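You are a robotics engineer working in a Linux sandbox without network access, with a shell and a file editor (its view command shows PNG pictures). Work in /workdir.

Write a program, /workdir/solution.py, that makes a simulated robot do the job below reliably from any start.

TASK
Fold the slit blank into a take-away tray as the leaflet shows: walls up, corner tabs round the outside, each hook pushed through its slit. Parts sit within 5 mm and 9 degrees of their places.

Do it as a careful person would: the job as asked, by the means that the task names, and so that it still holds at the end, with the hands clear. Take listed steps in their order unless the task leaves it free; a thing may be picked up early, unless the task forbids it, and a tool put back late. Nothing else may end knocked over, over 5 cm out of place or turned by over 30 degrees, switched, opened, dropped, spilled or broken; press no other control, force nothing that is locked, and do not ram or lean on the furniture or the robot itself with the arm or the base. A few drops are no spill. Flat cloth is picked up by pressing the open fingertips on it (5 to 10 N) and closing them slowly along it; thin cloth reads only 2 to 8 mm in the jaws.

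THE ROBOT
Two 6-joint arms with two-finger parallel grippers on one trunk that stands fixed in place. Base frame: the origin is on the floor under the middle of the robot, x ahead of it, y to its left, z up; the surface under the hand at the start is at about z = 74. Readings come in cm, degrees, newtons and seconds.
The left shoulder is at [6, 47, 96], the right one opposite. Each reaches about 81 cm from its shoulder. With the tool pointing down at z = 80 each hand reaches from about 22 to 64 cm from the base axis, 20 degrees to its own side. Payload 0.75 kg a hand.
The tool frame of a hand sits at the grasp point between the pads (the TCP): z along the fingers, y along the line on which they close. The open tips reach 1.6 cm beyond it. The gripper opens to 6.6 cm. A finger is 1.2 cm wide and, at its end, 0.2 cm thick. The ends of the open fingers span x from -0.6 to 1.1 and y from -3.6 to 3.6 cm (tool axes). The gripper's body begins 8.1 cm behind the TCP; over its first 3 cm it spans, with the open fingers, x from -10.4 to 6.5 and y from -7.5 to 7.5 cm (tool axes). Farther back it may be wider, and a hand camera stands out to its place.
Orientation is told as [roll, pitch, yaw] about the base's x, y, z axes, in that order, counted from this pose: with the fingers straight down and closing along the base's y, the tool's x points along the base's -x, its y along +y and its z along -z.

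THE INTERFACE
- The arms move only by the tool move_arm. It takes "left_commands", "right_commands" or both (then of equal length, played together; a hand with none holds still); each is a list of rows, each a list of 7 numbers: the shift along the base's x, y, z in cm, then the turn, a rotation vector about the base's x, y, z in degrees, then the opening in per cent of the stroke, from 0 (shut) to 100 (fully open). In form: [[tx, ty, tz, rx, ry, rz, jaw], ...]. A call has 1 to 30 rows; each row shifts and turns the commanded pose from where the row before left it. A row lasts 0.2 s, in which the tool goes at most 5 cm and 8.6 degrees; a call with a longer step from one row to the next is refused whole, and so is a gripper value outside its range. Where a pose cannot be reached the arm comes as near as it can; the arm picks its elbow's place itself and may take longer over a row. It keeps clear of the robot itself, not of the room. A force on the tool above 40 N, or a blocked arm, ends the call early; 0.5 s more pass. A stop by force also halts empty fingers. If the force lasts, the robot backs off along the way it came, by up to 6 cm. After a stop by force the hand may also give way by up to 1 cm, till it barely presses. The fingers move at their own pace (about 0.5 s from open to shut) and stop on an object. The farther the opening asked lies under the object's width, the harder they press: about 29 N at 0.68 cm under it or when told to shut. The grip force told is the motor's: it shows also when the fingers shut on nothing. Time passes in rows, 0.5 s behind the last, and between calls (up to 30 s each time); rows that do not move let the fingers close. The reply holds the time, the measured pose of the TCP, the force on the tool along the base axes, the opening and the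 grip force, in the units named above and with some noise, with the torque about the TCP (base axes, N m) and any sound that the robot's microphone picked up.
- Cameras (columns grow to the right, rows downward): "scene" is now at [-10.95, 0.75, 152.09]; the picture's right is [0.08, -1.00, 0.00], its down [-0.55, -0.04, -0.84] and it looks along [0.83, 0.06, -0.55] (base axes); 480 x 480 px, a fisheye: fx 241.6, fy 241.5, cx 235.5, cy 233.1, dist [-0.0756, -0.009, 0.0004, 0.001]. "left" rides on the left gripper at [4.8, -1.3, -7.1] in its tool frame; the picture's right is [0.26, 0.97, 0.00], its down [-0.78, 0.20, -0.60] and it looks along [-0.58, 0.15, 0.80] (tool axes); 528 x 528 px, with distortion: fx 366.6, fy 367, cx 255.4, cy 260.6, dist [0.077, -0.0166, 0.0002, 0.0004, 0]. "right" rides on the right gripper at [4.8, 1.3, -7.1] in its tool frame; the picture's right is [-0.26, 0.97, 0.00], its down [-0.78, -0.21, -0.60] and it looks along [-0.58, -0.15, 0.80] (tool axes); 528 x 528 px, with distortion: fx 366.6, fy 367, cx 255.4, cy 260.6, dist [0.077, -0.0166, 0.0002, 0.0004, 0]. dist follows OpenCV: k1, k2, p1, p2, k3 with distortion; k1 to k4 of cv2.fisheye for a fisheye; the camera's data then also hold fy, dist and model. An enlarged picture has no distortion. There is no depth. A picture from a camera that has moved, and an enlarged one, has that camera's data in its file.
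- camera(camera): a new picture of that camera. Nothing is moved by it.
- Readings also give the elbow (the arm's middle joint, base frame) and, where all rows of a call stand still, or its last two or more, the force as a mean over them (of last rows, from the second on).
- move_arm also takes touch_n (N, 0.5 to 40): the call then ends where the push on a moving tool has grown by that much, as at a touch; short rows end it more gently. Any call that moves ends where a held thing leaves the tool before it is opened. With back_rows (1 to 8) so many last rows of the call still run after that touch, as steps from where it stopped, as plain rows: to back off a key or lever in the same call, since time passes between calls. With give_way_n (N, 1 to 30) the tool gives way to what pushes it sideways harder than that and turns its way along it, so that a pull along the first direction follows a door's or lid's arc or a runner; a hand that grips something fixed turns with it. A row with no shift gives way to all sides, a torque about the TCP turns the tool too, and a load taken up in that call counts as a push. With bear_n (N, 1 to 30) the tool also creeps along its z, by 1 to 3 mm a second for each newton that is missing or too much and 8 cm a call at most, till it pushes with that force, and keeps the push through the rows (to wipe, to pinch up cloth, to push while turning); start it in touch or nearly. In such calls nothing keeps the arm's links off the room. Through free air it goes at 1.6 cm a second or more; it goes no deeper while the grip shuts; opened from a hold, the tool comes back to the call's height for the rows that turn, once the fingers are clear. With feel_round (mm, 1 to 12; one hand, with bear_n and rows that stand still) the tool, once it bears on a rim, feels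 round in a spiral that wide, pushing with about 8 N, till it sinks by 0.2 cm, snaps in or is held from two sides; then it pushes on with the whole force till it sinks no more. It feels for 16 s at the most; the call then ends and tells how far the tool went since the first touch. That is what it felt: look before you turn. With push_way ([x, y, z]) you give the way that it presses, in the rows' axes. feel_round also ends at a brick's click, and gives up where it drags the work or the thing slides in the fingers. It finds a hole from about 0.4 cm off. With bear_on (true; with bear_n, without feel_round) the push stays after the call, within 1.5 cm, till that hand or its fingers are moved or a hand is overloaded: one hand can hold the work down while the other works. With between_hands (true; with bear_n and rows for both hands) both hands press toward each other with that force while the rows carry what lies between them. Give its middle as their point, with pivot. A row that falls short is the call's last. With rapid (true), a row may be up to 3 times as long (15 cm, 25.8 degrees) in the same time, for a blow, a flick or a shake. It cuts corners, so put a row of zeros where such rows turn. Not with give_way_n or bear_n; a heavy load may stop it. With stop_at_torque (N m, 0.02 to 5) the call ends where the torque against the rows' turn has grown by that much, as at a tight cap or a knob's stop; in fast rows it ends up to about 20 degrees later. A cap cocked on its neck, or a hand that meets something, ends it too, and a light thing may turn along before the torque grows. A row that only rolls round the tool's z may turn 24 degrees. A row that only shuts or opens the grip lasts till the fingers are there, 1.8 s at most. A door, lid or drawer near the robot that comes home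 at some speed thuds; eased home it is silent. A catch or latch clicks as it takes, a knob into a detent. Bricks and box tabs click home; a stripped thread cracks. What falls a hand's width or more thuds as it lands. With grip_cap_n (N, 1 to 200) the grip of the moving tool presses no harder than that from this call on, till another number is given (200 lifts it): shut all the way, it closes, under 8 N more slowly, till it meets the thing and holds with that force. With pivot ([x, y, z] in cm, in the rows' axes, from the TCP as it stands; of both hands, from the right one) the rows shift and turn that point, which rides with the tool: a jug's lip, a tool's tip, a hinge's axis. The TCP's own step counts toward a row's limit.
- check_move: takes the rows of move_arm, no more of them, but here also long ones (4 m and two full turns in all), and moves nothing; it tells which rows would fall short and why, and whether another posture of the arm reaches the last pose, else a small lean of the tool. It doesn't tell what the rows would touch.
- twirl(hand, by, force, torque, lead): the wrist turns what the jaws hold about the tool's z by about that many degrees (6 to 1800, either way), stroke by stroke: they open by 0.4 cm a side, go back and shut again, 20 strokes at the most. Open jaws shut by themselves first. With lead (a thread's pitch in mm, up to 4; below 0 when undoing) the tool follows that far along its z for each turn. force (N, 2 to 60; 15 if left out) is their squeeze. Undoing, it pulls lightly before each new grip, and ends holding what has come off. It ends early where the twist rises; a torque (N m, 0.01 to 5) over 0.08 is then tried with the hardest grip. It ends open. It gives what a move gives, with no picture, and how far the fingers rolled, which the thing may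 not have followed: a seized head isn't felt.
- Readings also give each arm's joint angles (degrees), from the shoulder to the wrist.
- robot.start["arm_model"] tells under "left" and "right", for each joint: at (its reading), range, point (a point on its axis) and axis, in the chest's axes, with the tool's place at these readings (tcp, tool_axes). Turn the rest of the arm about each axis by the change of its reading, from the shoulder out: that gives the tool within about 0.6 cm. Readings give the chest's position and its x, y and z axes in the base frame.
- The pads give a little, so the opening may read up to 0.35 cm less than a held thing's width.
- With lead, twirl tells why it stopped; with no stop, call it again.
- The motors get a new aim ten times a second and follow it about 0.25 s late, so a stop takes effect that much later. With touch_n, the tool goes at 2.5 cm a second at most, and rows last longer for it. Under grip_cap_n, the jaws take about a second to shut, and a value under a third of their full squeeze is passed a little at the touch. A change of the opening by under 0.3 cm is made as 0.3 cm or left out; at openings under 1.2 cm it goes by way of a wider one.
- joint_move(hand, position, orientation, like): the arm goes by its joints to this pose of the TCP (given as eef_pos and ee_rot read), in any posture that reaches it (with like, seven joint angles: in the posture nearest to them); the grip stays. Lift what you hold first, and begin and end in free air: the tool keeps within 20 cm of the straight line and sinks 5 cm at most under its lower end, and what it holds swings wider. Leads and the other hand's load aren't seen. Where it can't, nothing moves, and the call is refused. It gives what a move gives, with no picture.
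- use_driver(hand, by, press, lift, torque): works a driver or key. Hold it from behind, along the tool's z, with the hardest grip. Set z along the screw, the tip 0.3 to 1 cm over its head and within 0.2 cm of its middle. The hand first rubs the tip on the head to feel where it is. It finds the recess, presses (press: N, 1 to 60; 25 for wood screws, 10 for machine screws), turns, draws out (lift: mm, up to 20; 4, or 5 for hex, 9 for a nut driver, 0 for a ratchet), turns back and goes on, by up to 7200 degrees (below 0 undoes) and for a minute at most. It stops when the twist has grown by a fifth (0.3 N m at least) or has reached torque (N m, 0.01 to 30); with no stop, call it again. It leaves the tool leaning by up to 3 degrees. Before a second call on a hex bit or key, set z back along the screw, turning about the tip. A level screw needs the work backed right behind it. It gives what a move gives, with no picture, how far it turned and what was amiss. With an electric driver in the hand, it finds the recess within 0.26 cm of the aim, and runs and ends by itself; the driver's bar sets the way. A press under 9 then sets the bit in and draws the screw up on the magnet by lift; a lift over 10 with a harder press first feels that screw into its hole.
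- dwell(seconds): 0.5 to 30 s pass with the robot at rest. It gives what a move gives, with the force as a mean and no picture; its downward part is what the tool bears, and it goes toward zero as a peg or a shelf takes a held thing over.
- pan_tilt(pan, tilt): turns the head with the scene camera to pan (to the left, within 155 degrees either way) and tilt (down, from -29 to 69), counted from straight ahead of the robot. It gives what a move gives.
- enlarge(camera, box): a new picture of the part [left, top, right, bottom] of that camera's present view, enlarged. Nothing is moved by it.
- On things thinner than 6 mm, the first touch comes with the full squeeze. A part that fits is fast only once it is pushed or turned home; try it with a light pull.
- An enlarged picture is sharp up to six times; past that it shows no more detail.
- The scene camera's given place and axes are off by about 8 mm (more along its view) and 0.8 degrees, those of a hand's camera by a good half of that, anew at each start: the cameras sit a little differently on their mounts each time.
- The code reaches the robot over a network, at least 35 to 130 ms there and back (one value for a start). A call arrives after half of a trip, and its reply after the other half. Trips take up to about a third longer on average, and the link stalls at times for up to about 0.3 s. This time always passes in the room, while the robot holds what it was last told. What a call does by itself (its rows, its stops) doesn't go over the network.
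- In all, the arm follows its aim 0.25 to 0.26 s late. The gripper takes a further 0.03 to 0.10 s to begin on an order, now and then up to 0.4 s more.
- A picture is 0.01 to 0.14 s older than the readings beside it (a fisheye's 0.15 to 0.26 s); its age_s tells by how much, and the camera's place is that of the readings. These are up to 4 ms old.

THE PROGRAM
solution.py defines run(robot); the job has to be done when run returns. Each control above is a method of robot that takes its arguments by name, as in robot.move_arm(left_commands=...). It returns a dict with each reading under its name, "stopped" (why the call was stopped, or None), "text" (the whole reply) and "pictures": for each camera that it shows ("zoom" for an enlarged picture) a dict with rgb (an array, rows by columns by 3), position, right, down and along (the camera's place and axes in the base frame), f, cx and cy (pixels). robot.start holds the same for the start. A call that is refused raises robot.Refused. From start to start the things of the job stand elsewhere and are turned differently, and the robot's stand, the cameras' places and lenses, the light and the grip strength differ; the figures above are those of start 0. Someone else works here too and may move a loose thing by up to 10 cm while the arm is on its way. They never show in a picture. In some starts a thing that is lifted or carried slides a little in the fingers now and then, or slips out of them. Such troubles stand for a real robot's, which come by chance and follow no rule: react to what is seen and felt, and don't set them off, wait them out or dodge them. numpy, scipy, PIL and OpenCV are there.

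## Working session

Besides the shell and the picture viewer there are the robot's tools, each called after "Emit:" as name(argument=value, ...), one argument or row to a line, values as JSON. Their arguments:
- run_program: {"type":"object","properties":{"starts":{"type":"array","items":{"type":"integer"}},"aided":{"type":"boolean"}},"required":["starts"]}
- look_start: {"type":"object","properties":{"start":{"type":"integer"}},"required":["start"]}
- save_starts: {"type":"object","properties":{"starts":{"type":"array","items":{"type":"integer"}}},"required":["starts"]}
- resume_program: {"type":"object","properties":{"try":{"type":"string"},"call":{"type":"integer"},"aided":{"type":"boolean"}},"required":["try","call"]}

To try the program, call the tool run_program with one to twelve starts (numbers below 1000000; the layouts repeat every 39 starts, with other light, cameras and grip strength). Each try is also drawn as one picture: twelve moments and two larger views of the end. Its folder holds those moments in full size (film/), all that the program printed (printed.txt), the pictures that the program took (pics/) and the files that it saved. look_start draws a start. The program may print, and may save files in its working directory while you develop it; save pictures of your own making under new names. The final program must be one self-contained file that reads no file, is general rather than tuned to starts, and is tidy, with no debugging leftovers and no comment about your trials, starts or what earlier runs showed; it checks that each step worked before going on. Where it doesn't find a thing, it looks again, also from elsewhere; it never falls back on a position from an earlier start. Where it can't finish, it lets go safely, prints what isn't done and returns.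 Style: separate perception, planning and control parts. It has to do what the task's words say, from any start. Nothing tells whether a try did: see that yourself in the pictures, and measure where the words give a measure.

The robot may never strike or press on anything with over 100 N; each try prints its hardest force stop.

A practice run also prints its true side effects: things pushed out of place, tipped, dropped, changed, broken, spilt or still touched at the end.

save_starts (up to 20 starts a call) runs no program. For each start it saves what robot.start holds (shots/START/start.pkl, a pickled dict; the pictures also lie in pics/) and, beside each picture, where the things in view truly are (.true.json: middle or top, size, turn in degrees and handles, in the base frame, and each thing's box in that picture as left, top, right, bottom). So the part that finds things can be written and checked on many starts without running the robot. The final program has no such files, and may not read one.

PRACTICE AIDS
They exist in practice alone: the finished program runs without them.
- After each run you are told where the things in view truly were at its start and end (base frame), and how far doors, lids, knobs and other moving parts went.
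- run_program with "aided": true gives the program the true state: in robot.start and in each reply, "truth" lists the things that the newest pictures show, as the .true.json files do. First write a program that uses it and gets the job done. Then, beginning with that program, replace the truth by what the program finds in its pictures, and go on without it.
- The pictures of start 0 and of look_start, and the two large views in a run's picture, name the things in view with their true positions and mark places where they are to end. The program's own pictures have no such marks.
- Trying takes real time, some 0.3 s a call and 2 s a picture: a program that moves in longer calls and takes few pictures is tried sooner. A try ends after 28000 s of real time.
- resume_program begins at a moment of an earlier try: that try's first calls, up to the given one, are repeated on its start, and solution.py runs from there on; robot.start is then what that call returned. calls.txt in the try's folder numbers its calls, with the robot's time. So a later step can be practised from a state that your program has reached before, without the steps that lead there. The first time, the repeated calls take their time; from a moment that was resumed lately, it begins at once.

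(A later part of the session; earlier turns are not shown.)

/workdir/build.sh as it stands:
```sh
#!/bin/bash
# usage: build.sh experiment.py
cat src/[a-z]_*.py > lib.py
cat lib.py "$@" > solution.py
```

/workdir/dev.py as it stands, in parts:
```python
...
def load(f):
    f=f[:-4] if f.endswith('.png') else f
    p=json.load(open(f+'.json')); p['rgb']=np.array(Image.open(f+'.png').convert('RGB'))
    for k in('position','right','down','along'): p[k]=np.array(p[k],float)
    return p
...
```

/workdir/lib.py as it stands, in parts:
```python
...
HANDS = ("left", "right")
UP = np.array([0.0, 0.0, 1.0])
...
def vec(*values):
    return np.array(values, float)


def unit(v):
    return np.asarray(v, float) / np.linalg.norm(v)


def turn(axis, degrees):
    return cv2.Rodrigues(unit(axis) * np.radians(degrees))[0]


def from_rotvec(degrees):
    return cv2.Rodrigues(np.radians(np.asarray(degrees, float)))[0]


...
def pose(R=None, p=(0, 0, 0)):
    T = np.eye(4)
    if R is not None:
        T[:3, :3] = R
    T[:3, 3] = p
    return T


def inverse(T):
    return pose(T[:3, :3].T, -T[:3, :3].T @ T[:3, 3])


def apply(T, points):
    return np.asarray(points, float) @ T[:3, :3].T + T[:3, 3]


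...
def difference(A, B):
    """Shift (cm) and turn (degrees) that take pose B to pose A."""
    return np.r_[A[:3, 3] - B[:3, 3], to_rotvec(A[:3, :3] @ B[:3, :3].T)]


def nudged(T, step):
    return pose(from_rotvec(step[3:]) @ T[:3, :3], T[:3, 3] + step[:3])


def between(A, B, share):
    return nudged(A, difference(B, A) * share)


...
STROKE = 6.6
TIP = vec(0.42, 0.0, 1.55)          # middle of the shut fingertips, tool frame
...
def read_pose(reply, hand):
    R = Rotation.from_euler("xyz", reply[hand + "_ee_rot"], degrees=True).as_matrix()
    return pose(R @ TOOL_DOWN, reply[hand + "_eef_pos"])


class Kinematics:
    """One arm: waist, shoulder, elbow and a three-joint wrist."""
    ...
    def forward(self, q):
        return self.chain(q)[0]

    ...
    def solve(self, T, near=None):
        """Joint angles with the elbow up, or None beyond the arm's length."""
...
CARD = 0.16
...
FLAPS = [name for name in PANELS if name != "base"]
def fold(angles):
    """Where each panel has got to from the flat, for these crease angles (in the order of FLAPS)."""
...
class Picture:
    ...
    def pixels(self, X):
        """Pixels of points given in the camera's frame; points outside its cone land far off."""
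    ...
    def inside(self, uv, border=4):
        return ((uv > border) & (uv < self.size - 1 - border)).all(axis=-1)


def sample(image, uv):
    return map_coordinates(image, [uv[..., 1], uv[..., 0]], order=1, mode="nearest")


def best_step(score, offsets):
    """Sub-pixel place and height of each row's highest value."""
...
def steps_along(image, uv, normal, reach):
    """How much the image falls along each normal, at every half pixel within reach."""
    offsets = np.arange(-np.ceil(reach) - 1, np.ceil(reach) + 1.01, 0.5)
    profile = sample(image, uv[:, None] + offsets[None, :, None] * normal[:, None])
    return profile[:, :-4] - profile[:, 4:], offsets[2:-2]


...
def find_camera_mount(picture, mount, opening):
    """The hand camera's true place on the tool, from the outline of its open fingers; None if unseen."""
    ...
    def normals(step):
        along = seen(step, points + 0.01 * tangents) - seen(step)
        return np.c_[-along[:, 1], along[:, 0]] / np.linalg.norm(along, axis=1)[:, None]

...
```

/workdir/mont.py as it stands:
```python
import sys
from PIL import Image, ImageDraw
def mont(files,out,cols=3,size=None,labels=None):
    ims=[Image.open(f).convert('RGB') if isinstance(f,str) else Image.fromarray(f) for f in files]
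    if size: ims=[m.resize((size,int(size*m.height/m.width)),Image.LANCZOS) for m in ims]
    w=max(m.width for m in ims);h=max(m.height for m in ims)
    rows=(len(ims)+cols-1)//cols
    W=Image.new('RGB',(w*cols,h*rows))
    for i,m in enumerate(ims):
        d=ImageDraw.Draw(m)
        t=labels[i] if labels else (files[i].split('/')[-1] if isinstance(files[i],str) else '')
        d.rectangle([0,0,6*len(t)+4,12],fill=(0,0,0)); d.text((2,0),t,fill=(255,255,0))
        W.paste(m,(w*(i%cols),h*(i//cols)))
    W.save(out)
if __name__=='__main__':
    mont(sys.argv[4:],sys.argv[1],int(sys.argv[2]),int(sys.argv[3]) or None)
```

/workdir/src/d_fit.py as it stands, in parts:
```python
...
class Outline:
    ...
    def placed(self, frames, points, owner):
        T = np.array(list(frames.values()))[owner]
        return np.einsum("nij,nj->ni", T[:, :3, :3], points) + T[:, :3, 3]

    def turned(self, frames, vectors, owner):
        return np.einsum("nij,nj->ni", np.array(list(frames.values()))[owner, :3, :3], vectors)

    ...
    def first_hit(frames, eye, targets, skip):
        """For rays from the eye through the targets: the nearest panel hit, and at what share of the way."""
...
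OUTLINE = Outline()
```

View /workdir/m0.png

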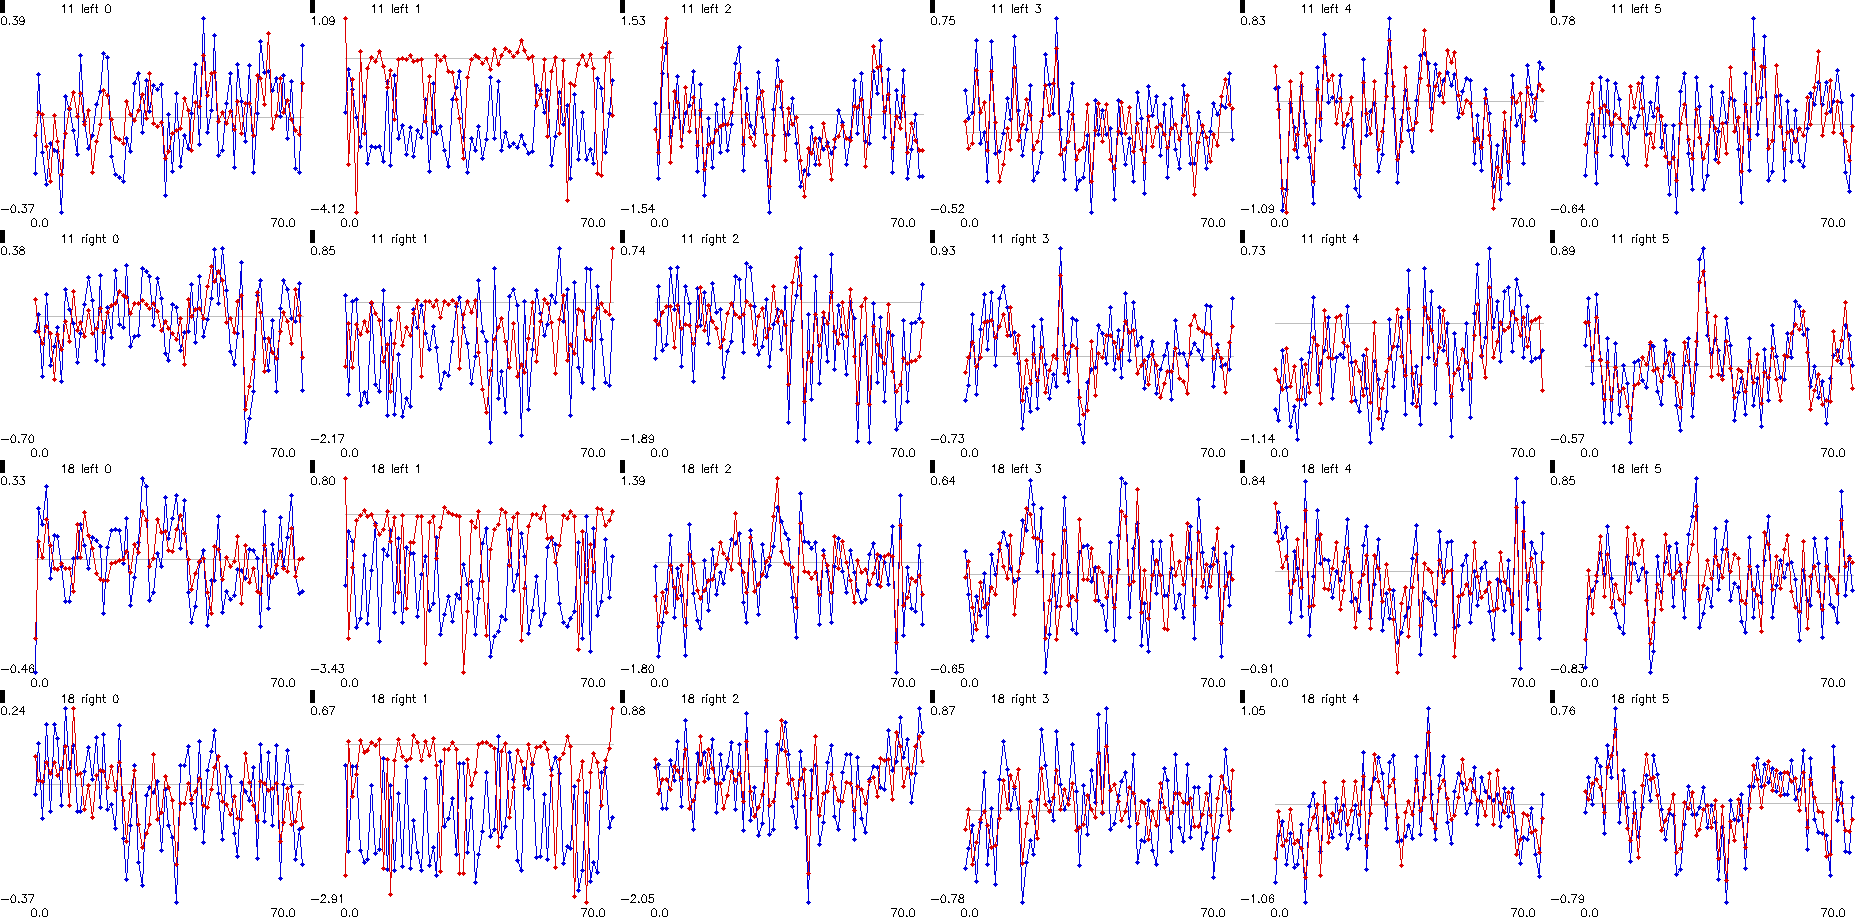

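```bash
cd /workdir; cat >> src/d_fit.py <<'E'


class Belief:
    """What is known of the blank (pose, crease angles) and of the errors in the robot's readings.

    One Gaussian over all of it; each picture narrows it by fitting the blank's cut edges.
    """
    PLACE, ANGLES = np.arange(0, 6), np.arange(6, 18)
    ERRORS = {"left": np.arange(18, 24), "right": np.arange(24, 30), "scene": np.arange(30, 36)}
    JOINT_DOUBT = vec(0.6, 0.8, 0.8, 1.5, 1.5, 2.5)

    def __init__(self, kinematics):
        self.kinematics = kinematics
        self.mounts = {}
        self.x = np.zeros(36)
        self.P = np.diag(np.r_[3, 3, 0.3, 0.02, 0.02, 6, np.full(12, 0.3), self.JOINT_DOUBT, self.JOINT_DOUBT,
                               0.6, 0.6, 0.8, 0.6, 0.6, 0.6]**2)

    def blank(self, x=None):
        x = self.x if x is None else x
        return pose(from_rotvec((x[3], x[4], 0)) @ turn(UP, x[5]), x[:3])

    def index(self, flap):
        return self.ANGLES[FLAPS.index(flap)]

    def angle(self, flap):
        return self.x[self.index(flap)]

    def frames(self, x=None):
        x = self.x if x is None else x
        T = self.blank(x)
        return {name: T @ frame for name, frame in fold(x[self.ANGLES]).items()}

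    def tool(self, hand, joints, x=None):
        x = self.x if x is None else x
        return self.kinematics[hand].forward(joints + x[self.ERRORS[hand]])

    def camera(self, source, picture, joints, x=None):
        x = self.x if x is None else x
        if source == "scene":
            return nudged(picture.pose, x[self.ERRORS["scene"]])
        return self.tool(source, joints, x) @ self.mounts[source]

    def loosen(self, indices, doubt):
        self.P[indices, indices] += np.square(doubt)

    def forget(self, indices, values, doubt):
        self.x[indices] = values
        self.P[indices, :] = 0
        self.P[:, indices] = 0
        self.P[indices, indices] = np.square(doubt)


class EdgeFit:
    """Fits a belief to one picture."""

    def __init__(self, belief, picture, source, joints=None):
        self.belief, self.picture, self.source, self.joints = belief, picture, source, joints
        self.free = np.r_[belief.PLACE, belief.ANGLES, belief.ERRORS[source]]
        self.dark = cv2.dilate((cv2.GaussianBlur(picture.rgb.max(axis=2), (0, 0), 1.5) < 52).astype(np.uint8),
                               np.ones((5, 5), np.uint8)).astype(np.float32)

    def project(self, x, points, owner):
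        camera = self.belief.camera(self.source, self.picture, self.joints, x)
        return self.picture.pixels(apply(inverse(camera), OUTLINE.placed(self.belief.frames(x), points, owner)))

    def edges(self, x, border=4):
        """The edge points in view: place on their panels, pixels, pixel normals, and whether card lies behind."""
        frames = self.belief.frames(x)
        camera = self.belief.camera(self.source, self.picture, self.joints, x)
        eye = camera[:3, 3]
        world = OUTLINE.placed(frames, OUTLINE.points, OUTLINE.owner)
        keep = np.flatnonzero(self.picture.inside(self.picture.pixels(apply(inverse(camera), world)), border))
        world, points, flat, owner = world[keep], OUTLINE.points[keep], OUTLINE.normals[keep], OUTLINE.owner[keep]
        outward = OUTLINE.turned(frames, flat, owner)
        face = OUTLINE.turned(frames, np.tile(UP, (len(keep), 1)), owner)
        tangent = np.cross(face, outward)
        ray = world - eye
        ray /= np.linalg.norm(ray, axis=1)[:, None]
        across = np.cross(tangent, ray)
        length = np.linalg.norm(across, axis=1)
        across *= (np.sign((across * outward).sum(axis=1)) / (length + 1e-9))[:, None]
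        rim = np.sign((across * face).sum(axis=1))
        cut_seen = (outward * ray).sum(axis=1) < 0
        points = points + np.outer(rim * np.where(cut_seen, 0.25, 0.5) * CARD, UP)
        world = OUTLINE.placed(frames, points, owner)
        covered = np.zeros(len(keep), bool)
        behind = np.zeros(len(keep), int)
        for offset in (-0.08, 0.1, 0.2):
            share, _ = OUTLINE.first_hit(frames, eye, world + offset * across, owner)
            covered |= share < 0.998
            behind += np.isfinite(share) & (offset > 0)
        uv = self.picture.pixels(apply(inverse(camera), world))
        along = self.picture.pixels(apply(inverse(camera), world + 0.01 * tangent)) - uv
        out = self.picture.pixels(apply(inverse(camera), world + 0.01 * across)) - uv
        normal = np.c_[-along[:, 1], along[:, 0]] / (np.linalg.norm(along, axis=1)[:, None] + 1e-9)
        normal *= np.sign((normal * out).sum(axis=1))[:, None]
        good = ~covered & (length > 0.3) & (behind != 1)
        return points[good], owner[good], uv[good], normal[good], behind[good] == 2

    def jacobian(self, x, points, owner, uv):
        J = np.zeros((len(uv), 2, len(x)))
        for k in self.free:
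            moved = x.copy()
            moved[k] += 0.01
            J[:, :, k] = (self.project(moved, points, owner) - uv) / 0.01
        return J

    def rough(self, x, rng):
        """A search through the belief's range for the state whose outline has card inside and table outside."""
        P = self.belief.P
        points, owner, uv, normal, on_card = self.edges(x, border=-30)
        points, owner, uv, normal = points[~on_card], owner[~on_card], uv[~on_card], normal[~on_card]
        if len(uv) < 10:
            return x, 4.0
        J = self.jacobian(x, points, owner, uv)
        root = np.linalg.cholesky(P + 1e-10 * np.eye(len(x)))
        _, size, ways = np.linalg.svd((J @ root).reshape(-1, len(x)), full_matrices=False)
        size = size / np.sqrt(len(uv))
        ways = ways[:max(1, int((size > 1.0).sum()))]
        moves = (J @ root @ ways.T).astype(np.float32)
        mean, spread = np.zeros(len(ways)), np.eye(len(ways)) * 1.4
        width = size[0]
        last = self.picture.size - 1
        for _ in range(8):
            blur = float(np.clip(width / 3, 1.5, 8))
            smooth = cv2.GaussianBlur(self.picture.brown, (0, 0), blur)
            lit = cv2.GaussianBlur(self.dark, (0, 0), blur / 2) < 0.2
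            gx, gy = (np.pad(-blur * np.gradient(smooth, axis=a)[1:-1, 1:-1], 1) * lit for a in (1, 0))
            tries = mean + rng.standard_normal((700, len(ways))) @ spread.T
            at = np.clip(np.rint(uv[:, :, None] + moves @ tries.T.astype(np.float32)), 0, last).astype(int)
            step = gx[at[:, 1], at[:, 0]] * normal[:, :1] + gy[at[:, 1], at[:, 0]] * normal[:, 1:]
            score = np.clip(step / 0.08, -1, 1).sum(axis=0) - 0.5 * (tries**2).sum(axis=1)
            best = tries[np.argsort(-score)[:35]]
            mean = best.mean(axis=0)
            spread = np.linalg.cholesky(1.5 * np.atleast_2d(np.cov(best.T)) + 1e-8 * np.eye(len(ways)))
            width = np.sqrt(np.square(moves @ spread).sum() / len(uv))
            if width < 2.5:
                break
        return x + root @ ways.T @ mean, width

    def match(self, uv, normal, on_card, reach):
        """Offset along each normal to the nearest fitting edge, and whether there is one."""
        colour, offsets = steps_along(self.picture.brown, uv, normal, reach)
        shade, _ = steps_along(np.log(self.picture.grey + 10), uv, normal, reach)
        score = np.where(on_card[:, None], np.abs(shade) / 0.07, colour / 0.035)
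        near = np.exp(-0.5 * (offsets / reach)**2)
        offset, _ = best_step(np.minimum(score, 3 + 0.3 * score) * near, offsets)
        height = score[np.arange(len(uv)), np.abs(offsets - offset[:, None]).argmin(axis=1)]
        spot = uv + offset[:, None] * normal
        lit = (sample(self.dark, spot) < 0.5) & self.picture.inside(spot)
        return offset, (height > 1) & lit, sample(self.dark, uv) < 0.5

    def run(self, seed=0):
        belief = self.belief
        x, width = self.rough(belief.x.copy(), np.random.default_rng(seed))
        information = np.linalg.inv(belief.P)
        H = information
        for reach in (np.clip(3 * width, 8, 20), 8, 6, 4, 3, 3):
            points, owner, uv, normal, on_card = self.edges(x)
            if len(uv) < 10:
                self.share, self.count = 0.0, 0
                return self
            offset, found, lit = self.match(uv, normal, on_card, reach)
            J = np.einsum("nik,ni->nk", self.jacobian(x, points, owner, uv), normal)
            trust = found * np.where(on_card, 0.4, 1.0) / 2.0**2
            change = np.zeros(len(x))
            for _ in range(6):
                weight = trust / (1 + ((offset - J @ change) / (reach / 4))**2)
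                H = (J.T * weight) @ J + information
                change = np.linalg.solve(H, (J.T * weight) @ offset - information @ (x - belief.x))
            x = x + change
        self.x, self.P = x, np.linalg.inv(H)
        self.owner, self.on_card, self.lit, self.uv = owner, on_card, lit, uv
        self.hit = found & (np.abs(offset - J @ change) < 1.5)
        self.count = int(self.hit.sum())
        self.share = (self.hit & ~on_card).sum() / max(1, (lit & ~on_card).sum())
        return self

    def accept(self):
        self.belief.x, self.belief.P = self.x, (self.P + self.P.T) / 2
E
cat >> dev.py <<'E'
def overlay(fit):
    im=fit.picture.rgb.copy()
    if not hasattr(fit,'uv'): return im
    for u,h,c,l in zip(fit.uv,fit.hit,fit.on_card,fit.lit):
        col=((0,255,255) if c else (0,255,0)) if h else ((255,0,0) if l else (120,120,120))
        cv2.circle(im,(int(u[0]*16),int(u[1]*16)),16,col,-1,cv2.LINE_AA,4)
    return im
def true_place(truth):
    T={t['name'][16:]:t for t in truth if t['name'].startswith('slit')}
    b=T[''];c=np.array(b['centre']);yaw=b['yaw']
    if yaw>0: yaw-=180
    return c,yaw
E
./build.sh; cat > t5.py <<'E'
from dev import *
from lib import *
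from mont import mont
import time,sys
np.set_printoptions(precision=2,suppress=True,linewidth=200,sign=' ',floatmode='fixed')
s=int(sys.argv[1])
st,log,pics=pickle.load(open(f'runs/009_start{s}/data.pkl','rb'))
K={h:Kinematics(st,h) for h in HANDS};M={}
for h in HANDS:
    p=Picture(st['pictures'][h]);M[h]=find_camera_mount(p,inverse(read_pose(st,h))@p.pose,6.6)
c,yaw=true_place(st['truth']);ims=[];out=[]
for h,p,q,T in pics:
    B=Belief(K);B.mounts=M;B.forget(B.PLACE,[c[0],c[1],74,0,0,yaw],[.01]*6)
    B.loosen(B.ERRORS[h],1.)
    q=K[h].solve(T,np.delete(q,2));t=time.time()
    F=EdgeFit(B,Picture(p),h,q).run();ims.append(overlay(F))
    if F.count<30: continue
    F.accept();TT=B.tool(h,q)
    print(h[0],'%.1fs'%(time.time()-t),F.count,'%.2f'%F.share,B.x[B.ERRORS[h]],difference(TT,T),q.round())
    out.append((h,q,TT,F.share,B.P[np.ix_(B.ERRORS[h],B.ERRORS[h])]))
pickle.dump(out,open(f'fit{s}.pkl','wb'))
mont(ims[:6]+ims[18:24],'m0.png',4,440)
E
python3 t5.py 18
```

```text
r 0.3s 196 0.99 [-1.95  0.29  0.58  4.54  0.02 -0.86] [ 0.16 -0.33  0.02  4.19  2.06 -1.03] [ 20.00  46.00  42.00  19.00  98.00  13.00]
r 0.3s 195 0.99 [-1.86  0.25  0.53  4.39  0.09 -0.87] [ 0.13 -0.31  0.07  4.06  2.02 -0.94] [ 20.00  47.00  41.00  19.00  99.00  14.00]
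r 0.1s 30 1.00 [ 0.33  0.11  0.20  1.16  0.70  1.32] [-0.62  0.38 -0.38  0.66  0.97 -1.17] [ 37.00  46.00  45.00 -26.00  91.00  -5.00]
r 0.3s 147 0.97 [ 0.12 -0.20  0.00  1.80 -0.21  2.13] [-0.08  0.66  0.46  1.51  1.07 -2.13] [ 16.00  39.00  60.00  27.00  83.00  31.00]
r 0.3s 288 0.98 [-1.70  0.27  0.24  4.47  0.46 -0.45] [ 0.19 -0.23  0.44  4.19  1.75 -1.49] [ 15.00  44.00  51.00  29.00  88.00 -16.00]
r 0.2s 271 0.98 [-1.69  0.18  0.28  4.38  0.52 -0.48] [ 0.20 -0.26  0.52  4.10  1.71 -1.58] [ 15.00  44.00  53.00  30.00  86.00 -14.00]
r 0.3s 255 0.97 [-1.74  0.24  0.52  4.40  0.27 -0.47] [ 0.12 -0.33  0.29  4.03  2.01 -0.94] [ 18.00  51.00  36.00  28.00 100.00 -29.00]
r 0.2s 292 0.78 [-1.78  0.34  0.09  4.39  0.66 -0.54] [ 0.12 -0.43  0.45  4.08  1.87 -0.61] [ 17.00  53.00  32.00  30.00 103.00 -30.00]
r 0.1s 68 0.99 [ 0.02  0.01  0.22  1.38  0.54  2.75] [-0.48  0.23 -0.24  1.43  1.38 -2.95] [ 32.00  34.00  65.00  -9.00  68.00 -17.00]
r 0.1s 65 0.96 [-0.14  0.22  0.27  1.38  0.44  2.98] [-0.38  0.00 -0.53  1.81  1.50 -3.34] [ 34.00  24.00  81.00 -17.00  54.00 -17.00]
r 0.3s 488 0.96 [-1.76  0.41 -0.10  4.39  0.86 -0.31] [ 0.10 -0.48  0.53  4.01  1.92 -0.53] [ 16.00  54.00  30.00  33.00 107.00 -45.00]
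r 0.1s 57 1.00 [-0.13 -0.87 -0.02  1.66  0.82  2.35] [-0.35  0.26  0.89  2.17  1.42 -2.39] [ 25.00  31.00  72.00  13.00  56.00 -40.00]
l 0.2s 203 0.88 [-0.05  0.80  0.66 -0.42 -0.22 -2.69] [-0.03  0.26 -1.20  2.18  0.74 -2.50] [ 40.00  42.00  50.00 -16.00  70.00 -61.00]
l 0.2s 158 0.79 [ 0.28  0.45  0.26 -0.82  0.51 -3.41] [-0.31  0.10 -0.76  2.16 -0.66 -3.61] [ 32.00  33.00  69.00  13.00  53.00 -61.00]
l 0.3s 197 0.97 [ 0.19  0.73  0.34 -0.26  0.17 -3.85] [-0.29  0.03 -1.00  1.66 -0.52 -3.76] [ 31.00  33.00  70.00  15.00  54.00 -64.00]
l 0.2s 120 0.76 [ 0.33  0.35  0.27 -1.37  0.61 -3.00] [-0.24  0.21 -0.64  2.91 -0.61 -3.31] [ 36.00  29.00  74.00   1.00  49.00 -47.00]
l 0.2s 122 0.79 [ 0.35  0.31  0.30 -1.42  0.67 -3.00] [-0.26  0.22 -0.62  3.02 -0.65 -3.31] [ 37.00  28.00  76.00   0.00  48.00 -47.00]
l 0.2s 211 0.97 [ 0.07  0.55  0.38 -0.41  0.60 -3.76] [-0.30  0.22 -0.88  0.90 -0.53 -3.72] [ 31.00  47.00  44.00  24.00  78.00 -70.00]
l 0.1s 49 1.00 [ 0.17  0.49  0.36 -0.85  0.44 -3.43] [-0.14  0.24 -0.80  2.02 -0.14 -3.42] [35.00 47.00 36.00  4.00 81.00 -1.00]
l 0.1s 49 1.00 [ 0.06  0.48  0.36 -1.15  0.26 -3.16] [-0.04  0.32 -0.77  3.02 -0.68 -2.99] [ 39.00  32.00  71.00  -7.00  45.00 -18.00]
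l 0.1s 51 0.88 [ 0.32  0.17  0.14 -0.85  0.01 -3.35] [-0.12 -0.07 -0.25  2.37 -1.16 -3.38] [ 39.00  31.00  73.00  -7.00  45.00 -18.00]
l 0.2s 159 0.99 [ 0.20  0.25  0.27 -1.19  0.69 -3.64] [-0.20  0.34 -0.57  1.74 -0.82 -3.82] [ 33.00  47.00  43.00  16.00  79.00  16.00]
```

View /workdir/m0.png

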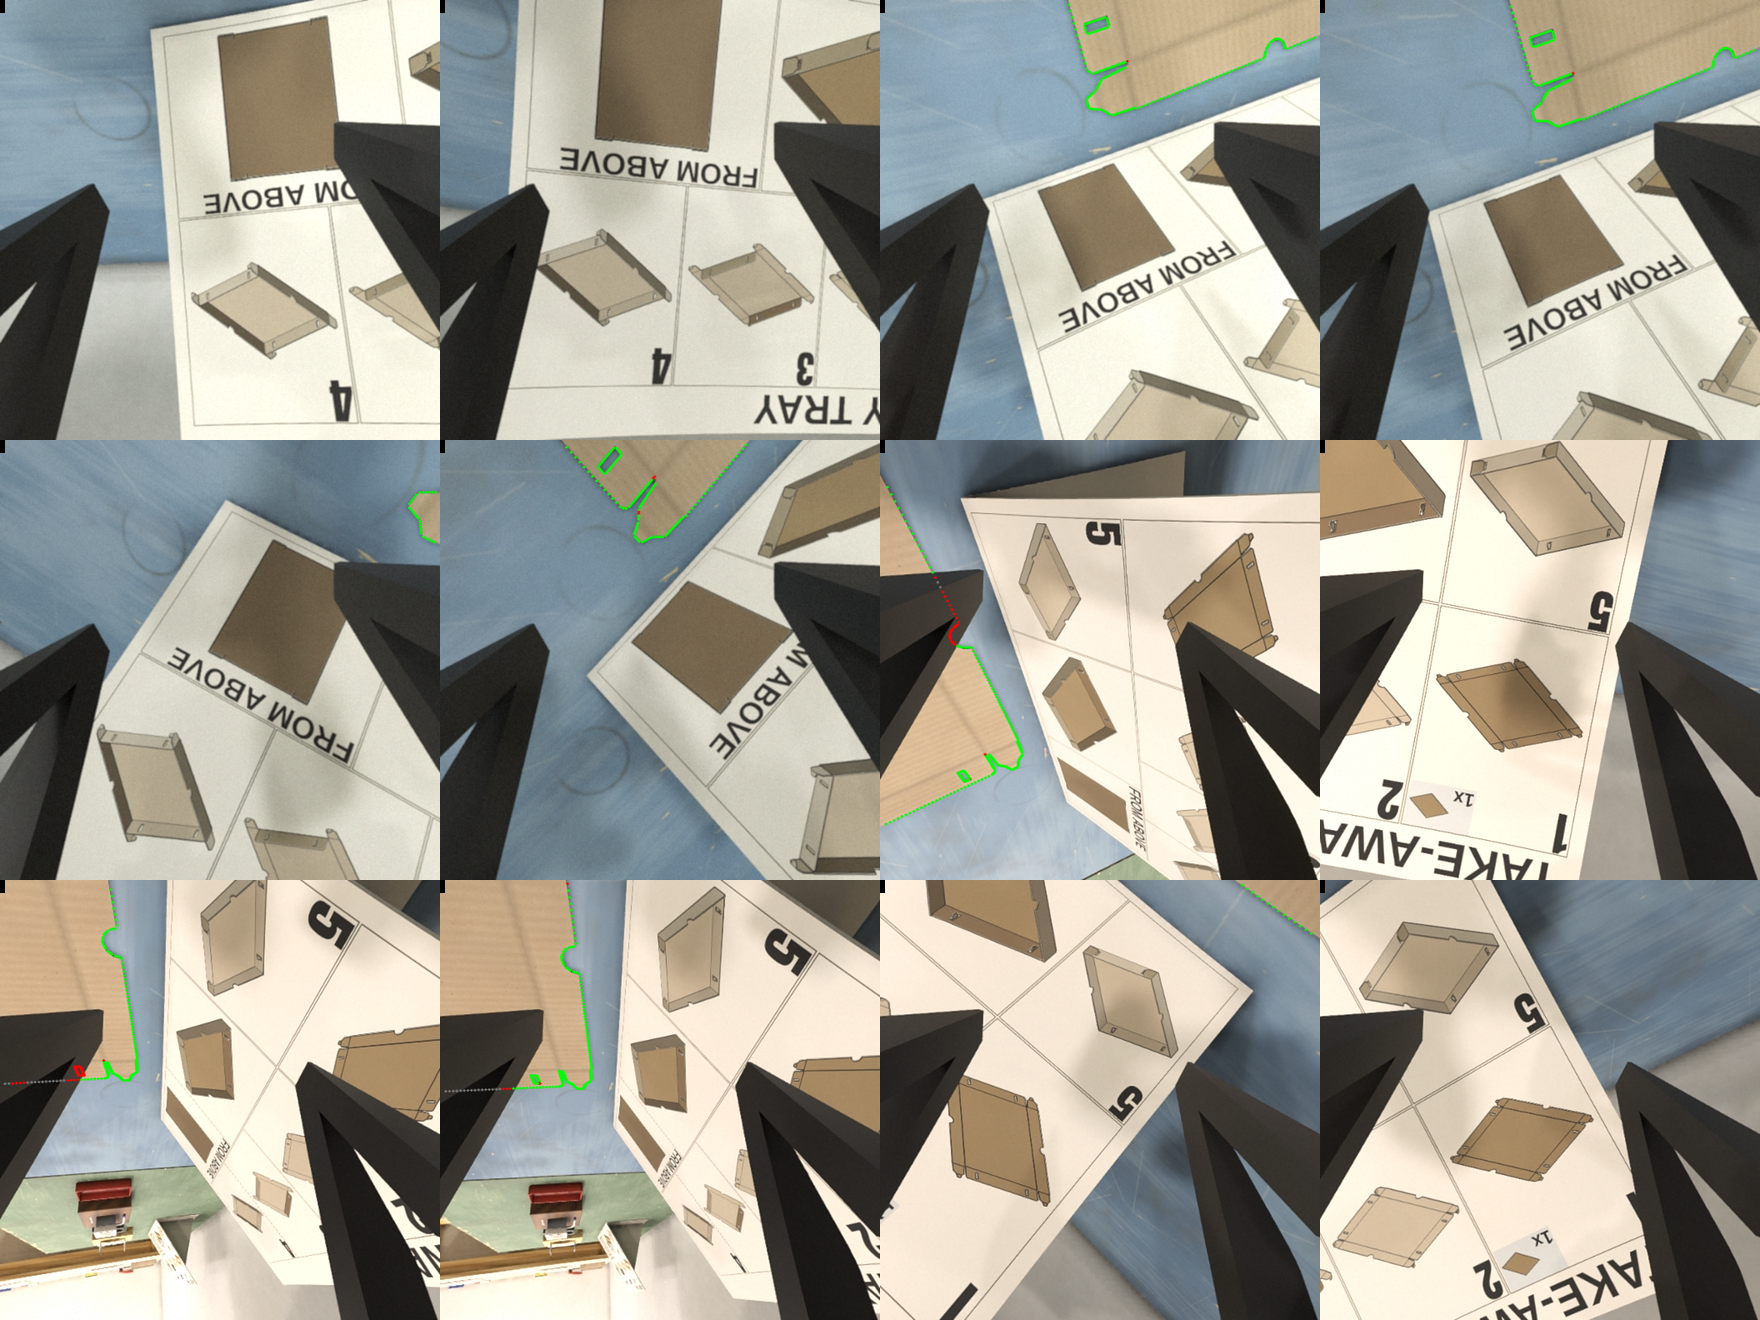

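```bash
cd /workdir; cat > src/e_ctrl.py <<'E'


# ---------------------------------------------------------------- control

class Trouble(Exception):
    """A step could not be done."""


class Arm:
    """One arm's readings and command, with the play that friction leaves between the two."""
    PLAY = vec(0.18, 1.0, 0.5, 0.2, 0.25, 0.18)

    def __init__(self, start, hand):
        self.hand, self.kinematics = hand, Kinematics(start, hand)
        self.joints = np.delete(start[hand + "_joint angles"], 2)
        self.read(start)
        self.aim = self.joints.copy()
        self.lag = np.zeros(6)
        self.heading = np.zeros(6)
        self.jaw = 100.0

    def read(self, reply):
        self.pose = read_pose(reply, self.hand)
        told = np.delete(reply[self.hand + "_joint angles"], 2)
        solved = self.kinematics.solve(self.pose, told)
        self.joints = told if solved is None or np.abs(solved - told).max() > 1.5 else solved
        self.opening = reply[self.hand + "_opening"]
        self.force = np.array(reply[self.hand + "_wrist_force"])

    def aims_for(self, path):
        """Joint aims that lead the joints through these angles in spite of their play."""
        aims, at, aim = [], self.joints, self.aim
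        for joints in path:
            moving = np.abs(joints - at) > 0.25 * self.PLAY**0.5 * 0.5
            self.heading = np.where(moving, np.sign(joints - at), self.heading)
            aim = np.where(moving, joints + self.lag + self.heading * self.PLAY, aim)
            at = np.where(moving, joints, at)
            aims.append(aim)
        return aims

    def learn(self, before):
        """After a free move: how far the joints that moved came to rest from their aims."""
        moved = np.abs(self.joints - before) > 0.15
        seen = self.aim - self.joints - self.heading * self.PLAY
        beyond = self.heading * (seen - self.lag) > 0
        self.lag = np.where(moved | beyond, self.lag + 0.7 * (seen - self.lag), self.lag)


class Rig:
    """Moves the hands to true poses, as far as the belief knows the readings' errors."""

    def __init__(self, robot):
        self.robot = robot
        self.arms = {hand: Arm(robot.start, hand) for hand in HANDS}
        self.belief = Belief({hand: arm.kinematics for hand, arm in self.arms.items()})
        self.reply = robot.start
        self.sounds = []

    def tool(self, hand):
        return self.belief.tool(hand, self.arms[hand].joints)

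    def joints_for(self, hand, T, near=None):
        arm = self.arms[hand]
        joints = arm.kinematics.solve(T, arm.joints if near is None else near)
        if joints is None:
            raise Trouble("the %s hand cannot reach" % hand)
        return joints - self.belief.x[self.belief.ERRORS[hand]]

    def take(self, reply):
        self.reply = reply
        for arm in self.arms.values():
            arm.read(reply)
        return reply

    def rows(self, hand, aims, jaws):
        arm = self.arms[hand]
        poses = [arm.kinematics.forward(q) for q in [arm.aim] + aims]
        return [[*map(float, difference(b, a)), float(jaw)] for a, b, jaw in zip(poses, poses[1:], jaws)]

    def send(self, aims, jaws, **options):
        """Plays joint aims (lists of equal length by hand); tells whether they ran to their end."""
        count = len(next(iter(aims.values())))
        for first in range(0, count, 30):
            part = slice(first, first + 30)
            commands = {hand + "_commands": self.rows(hand, aims[hand][part], jaws[hand][part]) for hand in aims}
            reply = self.take(self.robot.move_arm(**commands, **options))
            cut = bool(reply["stopped"]) or "out of reach" in reply["text"]
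            for hand in aims:
                arm = self.arms[hand]
                arm.aim, arm.jaw = aims[hand][part][-1], jaws[hand][part][-1]
                if cut:
                    arm.aim = arm.joints.copy()
            if cut:
                print("CUT", reply["stopped"], [l for l in reply["text"].split("\n") if "reach" in l])
                return False
        return True

    def follow(self, hand, poses, opening=None, speed=2.5, spin=6.0, free=True, **options):
        """Leads the tool through these poses, at most so many cm and degrees a row."""
        arm = self.arms[hand]
        at, path = self.tool(hand), []
        for T in poses:
            d = difference(T, at)
            count = int(max(1, np.ceil(np.linalg.norm(d[:3]) / speed), np.ceil(np.linalg.norm(d[3:]) / spin)))
            for k in range(1, count + 1):
                path.append(self.joints_for(hand, between(at, T, k / count), path[-1] if path else None))
            at = T
        jaw = arm.jaw if opening is None else np.clip(100 * opening / STROKE, 0, 100)
        before = arm.joints
        done = self.send({hand: arm.aims_for(path)}, {hand: [jaw] * len(path)}, **options)
        if done and free:
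            arm.learn(before)
        return done

    def settle(self, hand, T, within=0.08, tries=5, **options):
        for _ in range(tries):
            self.follow(hand, [T], **options)
            miss = apply(self.tool(hand), TIP) - apply(T, TIP)
            if np.linalg.norm(miss) < within:
                break
        return miss

    def shift(self, hand, step, count=1, **options):
        """Shifts the command itself, without regard to play: for pressing and letting up."""
        arm = self.arms[hand]
        T = arm.kinematics.forward(arm.aim)
        aims = [arm.kinematics.solve(nudged(T, np.r_[np.asarray(step) * k / count, 0, 0, 0]), arm.aim)
                for k in range(1, count + 1)]
        return self.send({hand: aims}, {hand: [arm.jaw] * count}, **options)

    def grip(self, hand, opening, **options):
        arm = self.arms[hand]
        return self.send({hand: [arm.aim]}, {hand: [float(np.clip(100 * opening / STROKE, 0, 100))]}, **options)

    def rest(self, seconds=0.5):
        self.take(self.robot.dwell(seconds=seconds))
E
cat > exp_common.py <<'E'


import pickle
from PIL import Image, ImageDraw
np.set_printoptions(precision=2,suppress=True,linewidth=200)
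def overlay(fit):
    im=fit.picture.rgb.copy()
    if not hasattr(fit,'uv'): return im
    for u,h,c,l in zip(fit.uv,fit.hit,fit.on_card,fit.lit):
        col=((0,255,255) if c else (0,255,0)) if h else ((255,0,0) if l else (120,120,120))
        cv2.circle(im,(int(u[0]*16),int(u[1]*16)),14,col,-1,cv2.LINE_AA,4)
    return im
def true_things(truth):
    return {t['name'][16:]:t for t in truth if t['name'].startswith('slit')}
def flap_of(name,t,B):
    p=apply(inverse(B),t['pivot']);sx,sy=int(np.sign(p[0])),int(np.sign(p[1]))
    return ('end',sx) if 'end wall' in name else ('side',sy) if 'side wall' in name else ('tab',sx,sy) if 'tab' in name else ('hook',sx,sy)
NAMES={}
for sx,a in((1,'right'),(-1,'left')):
    NAMES[a+' end wall']=('end',sx)
    for sy,b in((1,'back'),(-1,'front')):
        NAMES[b+' side wall']=('side',sy);NAMES[f'{b} {a} corner tab']=('tab',sx,sy);NAMES[f'{b} {a} hook']=('hook',sx,sy)
SHORT={f:f[0][0].upper()+''.join('+' if k>0 else '-' for k in f[1:]) for f in FLAPS}
class Lab(Rig):
    def __init__(s,robot,start=None):
        super().__init__(robot);s.n=0;s.true={};s.place=None
    def setup(s):
        st=s.robot.start
        for h in HANDS:
            p=Picture(st['pictures'][h]);s.belief.mounts[h]=find_camera_mount(p,inverse(read_pose(st,h))@p.pose,6.6)
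        b=true_things(st['truth'])[''];yaw=b['yaw']-180*(b['yaw']>0)
        s.belief.forget(s.belief.PLACE,[*b['centre'][:2],74,0,0,yaw],[.05,.05,.02,.02,.02,.4])
        s.moved={h:s.arms[h].joints for h in HANDS}
    def note(s,r):
        T=true_things(r.get('truth',[]))
        if '' in T: s.place=(T['']['centre'],T['']['yaw'],T['']['tilt'])
        new={NAMES[k]:t['now'] for k,t in T.items() if k};s.true.update(new);s.new=new
    def tt(s): return ' '.join(f'{SHORT[f]}={a:.0f}' for f,a in s.new.items() if abs(a)>.5)+' '+str(s.place)
    def save(s,im,t):
        im=Image.fromarray(im);d=ImageDraw.Draw(im);d.rectangle([0,12,6*len(t)+4,24],fill=(0,0,0));d.text((2,12),t,fill=(255,255,0));im.save(f'v{s.n:03d}.png');s.n+=1
    def look(s,h,tag='',fit=True,use_truth=True):
        r=s.robot.camera(camera=h);s.note(r);B=s.belief;p=Picture(r['pictures'][h]);q=s.arms[h].joints
        if not fit:
            print(tag,s.tt());s.save(p.rgb,tag+' '+s.tt());return
        if use_truth:
            for f,a in s.new.items(): B.forget([B.index(f)],a,.5)
        d=np.abs(q-s.moved[h]).max();s.moved[h]=q
        Ji=np.linalg.inv(s.arms[h].kinematics.jacobian(q));k=min(1,.15+d/40);e=B.ERRORS[h]
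        B.P[np.ix_(e,e)]+=Ji@np.diag((k*vec(.3,.3,.3,1,1,1))**2)@Ji.T
        T0=s.tool(h);F=EdgeFit(B,p,h,q).run()
        if F.count>40 and F.share>.5: F.accept()
        print(tag,h,F.count,'%.2f'%F.share,'corr',difference(s.tool(h),T0),'tip',s.tipb(h),s.tt())
        s.save(overlay(F),tag+' '+s.tt());return F
    def spy(s,P,tag='',half=22):
        if not hasattr(s,'scene'): s.scene=Picture(s.robot.camera(camera='scene')['pictures']['scene'])
        u,v=s.scene.pixels(apply(inverse(s.scene.pose),[P]))[0]
        r=s.robot.enlarge(camera='scene',box=[int(u-half),int(v-half),int(u+half),int(v+half)]);s.note(r)
        print(tag,s.tt());s.save(r['pictures']['zoom']['rgb'],tag+' '+s.tt())
    def tipb(s,h,y=0): return apply(inverse(s.belief.blank())@s.tool(h),TIP+vec(0,y,0))
    def at(s,p,z,y,point=TIP):
        """tool pose in blank frame: point at p, tool z and y as given"""
        z=unit(z);y=unit(np.asarray(y,float)-z*np.dot(y,z));R=np.column_stack([np.cross(y,z),y,z])
        return s.belief.blank()@pose(R,np.asarray(p,float)-R@point)
    def dump(s,name='state.pkl'):
        pickle.dump({k:v for k,v in s.__dict__.items() if k not in('robot','reply','scene')},open(name,'wb'))
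E
cat > e1.py <<'E'
def run(robot):
    L=Lab(robot);L.setup()
    robot.pan_tilt(pan=-10,tilt=55)
    S=lambda a:np.sin(np.radians(a));C=lambda a:np.cos(np.radians(a))
    # left hand holds the base
    z=(S(20),0,-C(20))
    L.follow('left',[L.at((-13,-8,8),z,(0,1,0))]);L.rest();L.look('left')
    L.follow('left',[L.at((-6,0,2),z,(0,1,0))],opening=4)
    L.settle('left',L.at((-6,0,.5),z,(0,1,0)))
    for i in range(4):
        L.shift('left',(0,0,-.25));print('press',L.tipb('left'),L.arms['left'].force)
    # right hand: lower finger as a spatula
    a=30;z=(-S(a),0,-C(a));y=(-1,0,0);pt=TIP+vec(0,-3.3-.16,0)
    L.follow('right',[L.at((20,6,6),z,y,pt)]);L.rest();L.look('right')
    print(L.settle('right',L.at((19.8,3,.4),z,y,pt)));L.rest();L.look('right')
    def st(t): print(t,apply(inverse(L.belief.blank())@L.tool('right'),pt),L.arms['right'].force,L.arms['left'].force)
    L.follow('right',[L.at((19.6,3,-.15),z,y,pt)],free=False);st('down')
    for u in(19.1,18.8,18.5):
        L.follow('right',[L.at((u,3,-.15),z,y,pt)],free=False);st(u)
    L.look('right','pushed',fit=False)
    for u,w in((18.5,.2),(18.5,.6),(18.3,1.2),(17.6,1.9),(16.5,2.4),(15.4,2.6)):
        L.follow('right',[L.at((u,3,w),z,y,pt)],free=False,speed=.3);st((u,w));L.spy(apply(L.belief.blank(),(17,3,1)))
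    L.follow('right',[L.at((19.5,3,2.6),z,y,pt)],speed=1);L.look('right','off',fit=False)
    L.rest(10);L.look('right','10s',fit=False)
    L.dump()
E
./build.sh exp_common.py e1.py
```

```text
(no output)
```

Emit:
run_program(
  starts=[33],
  aided=true,
)

```text
start 33: the program crashed; ended at 48 s after 43 calls; force stops 0; side effects: hooked tray is still touched; picture: runs/010_start33/film.png
truly, at the start (base frame, cm): slit tray blank middle [35.4, 0.9, 74.1], turned -87.0 degrees; slit tray blank back left hook middle [47.1, 20.6, 74.1], turned to 0.0 degrees (shut 90.0, open 0.0); slit tray blank left end wall middle [34.4, 17.8, 74.1], turned to 0.0 degrees (shut 90.0, open 0.0); slit tray blank back left corner tab middle [47.3, 18.4, 74.1], turned to 0.0 degrees (shut 90.0, open 0.0); slit tray blank right end wall middle [36.4, -16.1, 74.1], turned to 0.0 degrees (shut 90.0, open 0.0); slit tray blank front right corner tab middle [23.4, -16.7, 74.1], turned to 0.0 degrees (shut 90.0, open 0.0); slit tray blank back side wall middle [48.1, 1.6, 74.1], turned to 0.0 degrees (shut 90.0, open 0.0); slit tray blank back right corner tab middle [49.2, -15.2, 74.1], turned to 0.0 degrees (shut 90.0, open 0.0); slit tray blank front side wall middle [22.6, 0.1, 74.1], turned to 0.0 degrees (shut 90.0, open 0.0); slit tray blank back right hook middle [49.3, -17.4, 74.1], turned to 0.0 degrees (shut 90.0, open 0.0)
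truly, at the end (base frame, cm): slit tray blank middle [35.5, 0.6, 74.1], turned -87.0 degrees; slit tray blank right end wall middle [36.5, -16.3, 74.1], turned to 0.0 degrees (shut 90.0, open 0.0); slit tray blank left end wall middle [34.5, 17.5, 74.1], turned to 0.0 degrees (shut 90.0, open 0.0); slit tray blank back right corner tab middle [49.4, -15.5, 74.1], turned to 0.0 degrees (shut 90.0, open 0.0); slit tray blank back right hook middle [49.5, -17.6, 74.1], turned to -0.0 degrees (shut 90.0, open 0.0); slit tray blank front side wall middle [22.7, -0.2, 74.1], turned to 0.0 degrees (shut 90.0, open 0.0); slit tray blank back side wall middle [48.3, 1.3, 74.1], turned to 0.0 degrees (shut 90.0, open 0.0); slit tray blank front left corner tab middle [21.6, 16.6, 74.1], turned to 0.0 degrees (shut 90.0, open 0.0); slit tray blank front right corner tab middle [23.6, -17.0, 74.1], turned to 0.0 degrees (shut 90.0, open 0.0); slit tray blank front right hook middle [23.8, -19.2, 74.1], turned to -0.0 degrees (shut 90.0, open 0.0); tray leaflet middle [74.6, -3.1, 87.3], turned -98.0 degrees
truly, parts that move: slit tray blank back left hook turns from 90 (shut) to 0 (open) degrees: 0 at the start, 0 to 0 on the way, 0 at the end; slit tray blank left end wall turns from 90 (shut) to 0 (open) degrees: 0 at the start, 0 to 0 on the way, 0 at the end; slit tray blank back left corner tab turns from 90 (shut) to 0 (open) degrees: 0 at the start, 0 to 0 on the way, 0 at the end; slit tray blank right end wall turns from 90 (shut) to 0 (open) degrees: 0 at the start, 0 to 0 on the way, 0 at the end; slit tray blank front right corner tab turns from 90 (shut) to 0 (open) degrees: 0 at the start, 0 to 0 on the way, 0 at the end; slit tray blank back side wall turns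 from 90 (shut) to 0 (open) degrees: 0 at the start, 0 to 0 on the way, 0 at the end; slit tray blank back right corner tab turns from 90 (shut) to 0 (open) degrees: 0 at the start, 0 to 0 on the way, 0 at the end; slit tray blank front side wall turns from 90 (shut) to 0 (open) degrees: 0 at the start, 0 to 0 on the way, 0 at the end
 left 323 0.80 corr [ 0.    0.2  -0.22  0.96 -0.4  -1.8 ] tip [-13.6   -8.26   7.44]  ([35.4, 0.9, 74.1], -87.0, 0)
press [-6.06 -0.06  0.34] [ 3.1 -1.3  9. ]
press [-6.05 -0.06  0.34] [-2.8  4.1 12.8]
press [-6.   -0.03  0.35] [-3.4  6.9 17.5]
press [-5.95  0.01  0.34] [-4.9  8.4 21.8]
 right 164 0.95 corr [-0.54  0.48 -0.8  -2.79 -2.69  6.16] tip [17.02  5.08  6.4 ]  ([35.5, 0.7, 74.1], -87.0, 0)
[-0.01 -0.03 -0.04]
 right 160 0.99 corr [-0.05  0.06 -0.04 -0.41 -0.8   0.07] tip [16.79  2.94  2.04]  ([35.5, 0.6, 74.1], -87.0, 0)
down [19.59  2.88 -0.08] [-8.2 -5.3  5.8] [-5.2  7.6 20.9]
19.1 [19.32  3.05 -0.11] [-8.3 -4.6  4.1] [-5.8  7.1 19.9]
18.8 [19.02  3.16 -0.08] [-7.3 -6.4  5.4] [-5.   7.6 19.4]
18.5 [18.96  3.38 -0.1 ] [-7.2 -8.   7.5] [-5.5  7.6 20.9]
pushed  ([35.5, 0.6, 74.1], -87.0, 0)
(18.5, 0.2) [18.27  2.99  0.44] [-1.7 -0.8 -6.5] [-5.5  7.5 19.3]
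  ([35.5, 0.6, 74.1], -87.0, 0)
(18.5, 0.6) [18.29  3.19  1.02] [ 4.2  1.9 -6.5] [-4.3  7.4 19.2]
  ([35.5, 0.6, 74.1], -87.0, 0)
(18.3, 1.2) [18.18  3.09  1.52] [ 1.5  1.6 -7. ] [-3.7  6.3 19.6]
  ([35.5, 0.6, 74.1], -87.0, 0)
(17.6, 1.9) [17.59  3.05  1.92] [-0.8 -0.7 -6.1] [-4.5  7.2 18.8]
  ([35.5, 0.6, 74.1], -87.0, 0)
(16.5, 2.4) [16.49  2.92  2.36] [-1.2 -0.6 -6. ] [-4.4  6.1 19.1]
  ([35.5, 0.6, 74.1], -87.0, 0)
(15.4, 2.6) [15.45  2.81  2.48] [-7.2 -6.5  3.3] [-5.   7.5 18.5]
  ([35.5, 0.6, 74.1], -87.0, 0)
off  ([35.5, 0.6, 74.1], -87.0, 0)
10s  ([35.5, 0.6, 74.1], -87.0, 0)
Traceback (most recent call last):
  File "solution.py", line 781, in run
    L.dump()
    ~~~~~~^^
  File "solution.py", line 756, in dump
    pickle.dump({k:v for k,v in s.__dict__.items() if k not in('robot','reply','scene')},open(name,'wb'))
    ~~~~~~~~~~~^^^^^^^^^^^^^^^^^^^^^^^^^^^^^^^^^^^^^^^^^^^^^^^^^^^^^^^^^^^^^^^^^^^^^^^^^^^^^^^^^^^^^^^^^^
_pickle.PicklingError: Can't pickle <class '<run_path>.Arm'>: import of module '<run_path>' failed
```

```bash
cd /workdir; cat > v.sh <<'E'
#!/bin/bash
# usage: v.sh rundir cols size [first last]
d=$(ls -d runs/$1* | tail -1); f=$(ls $d/v*.png | sed -n "${4:-1},${5:-999}p"); python3 mont.py m0.png $2 $3 $f
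E
chmod +x v.sh; ./v.sh 010 4 400 1 8
```

```text
(no output)
```

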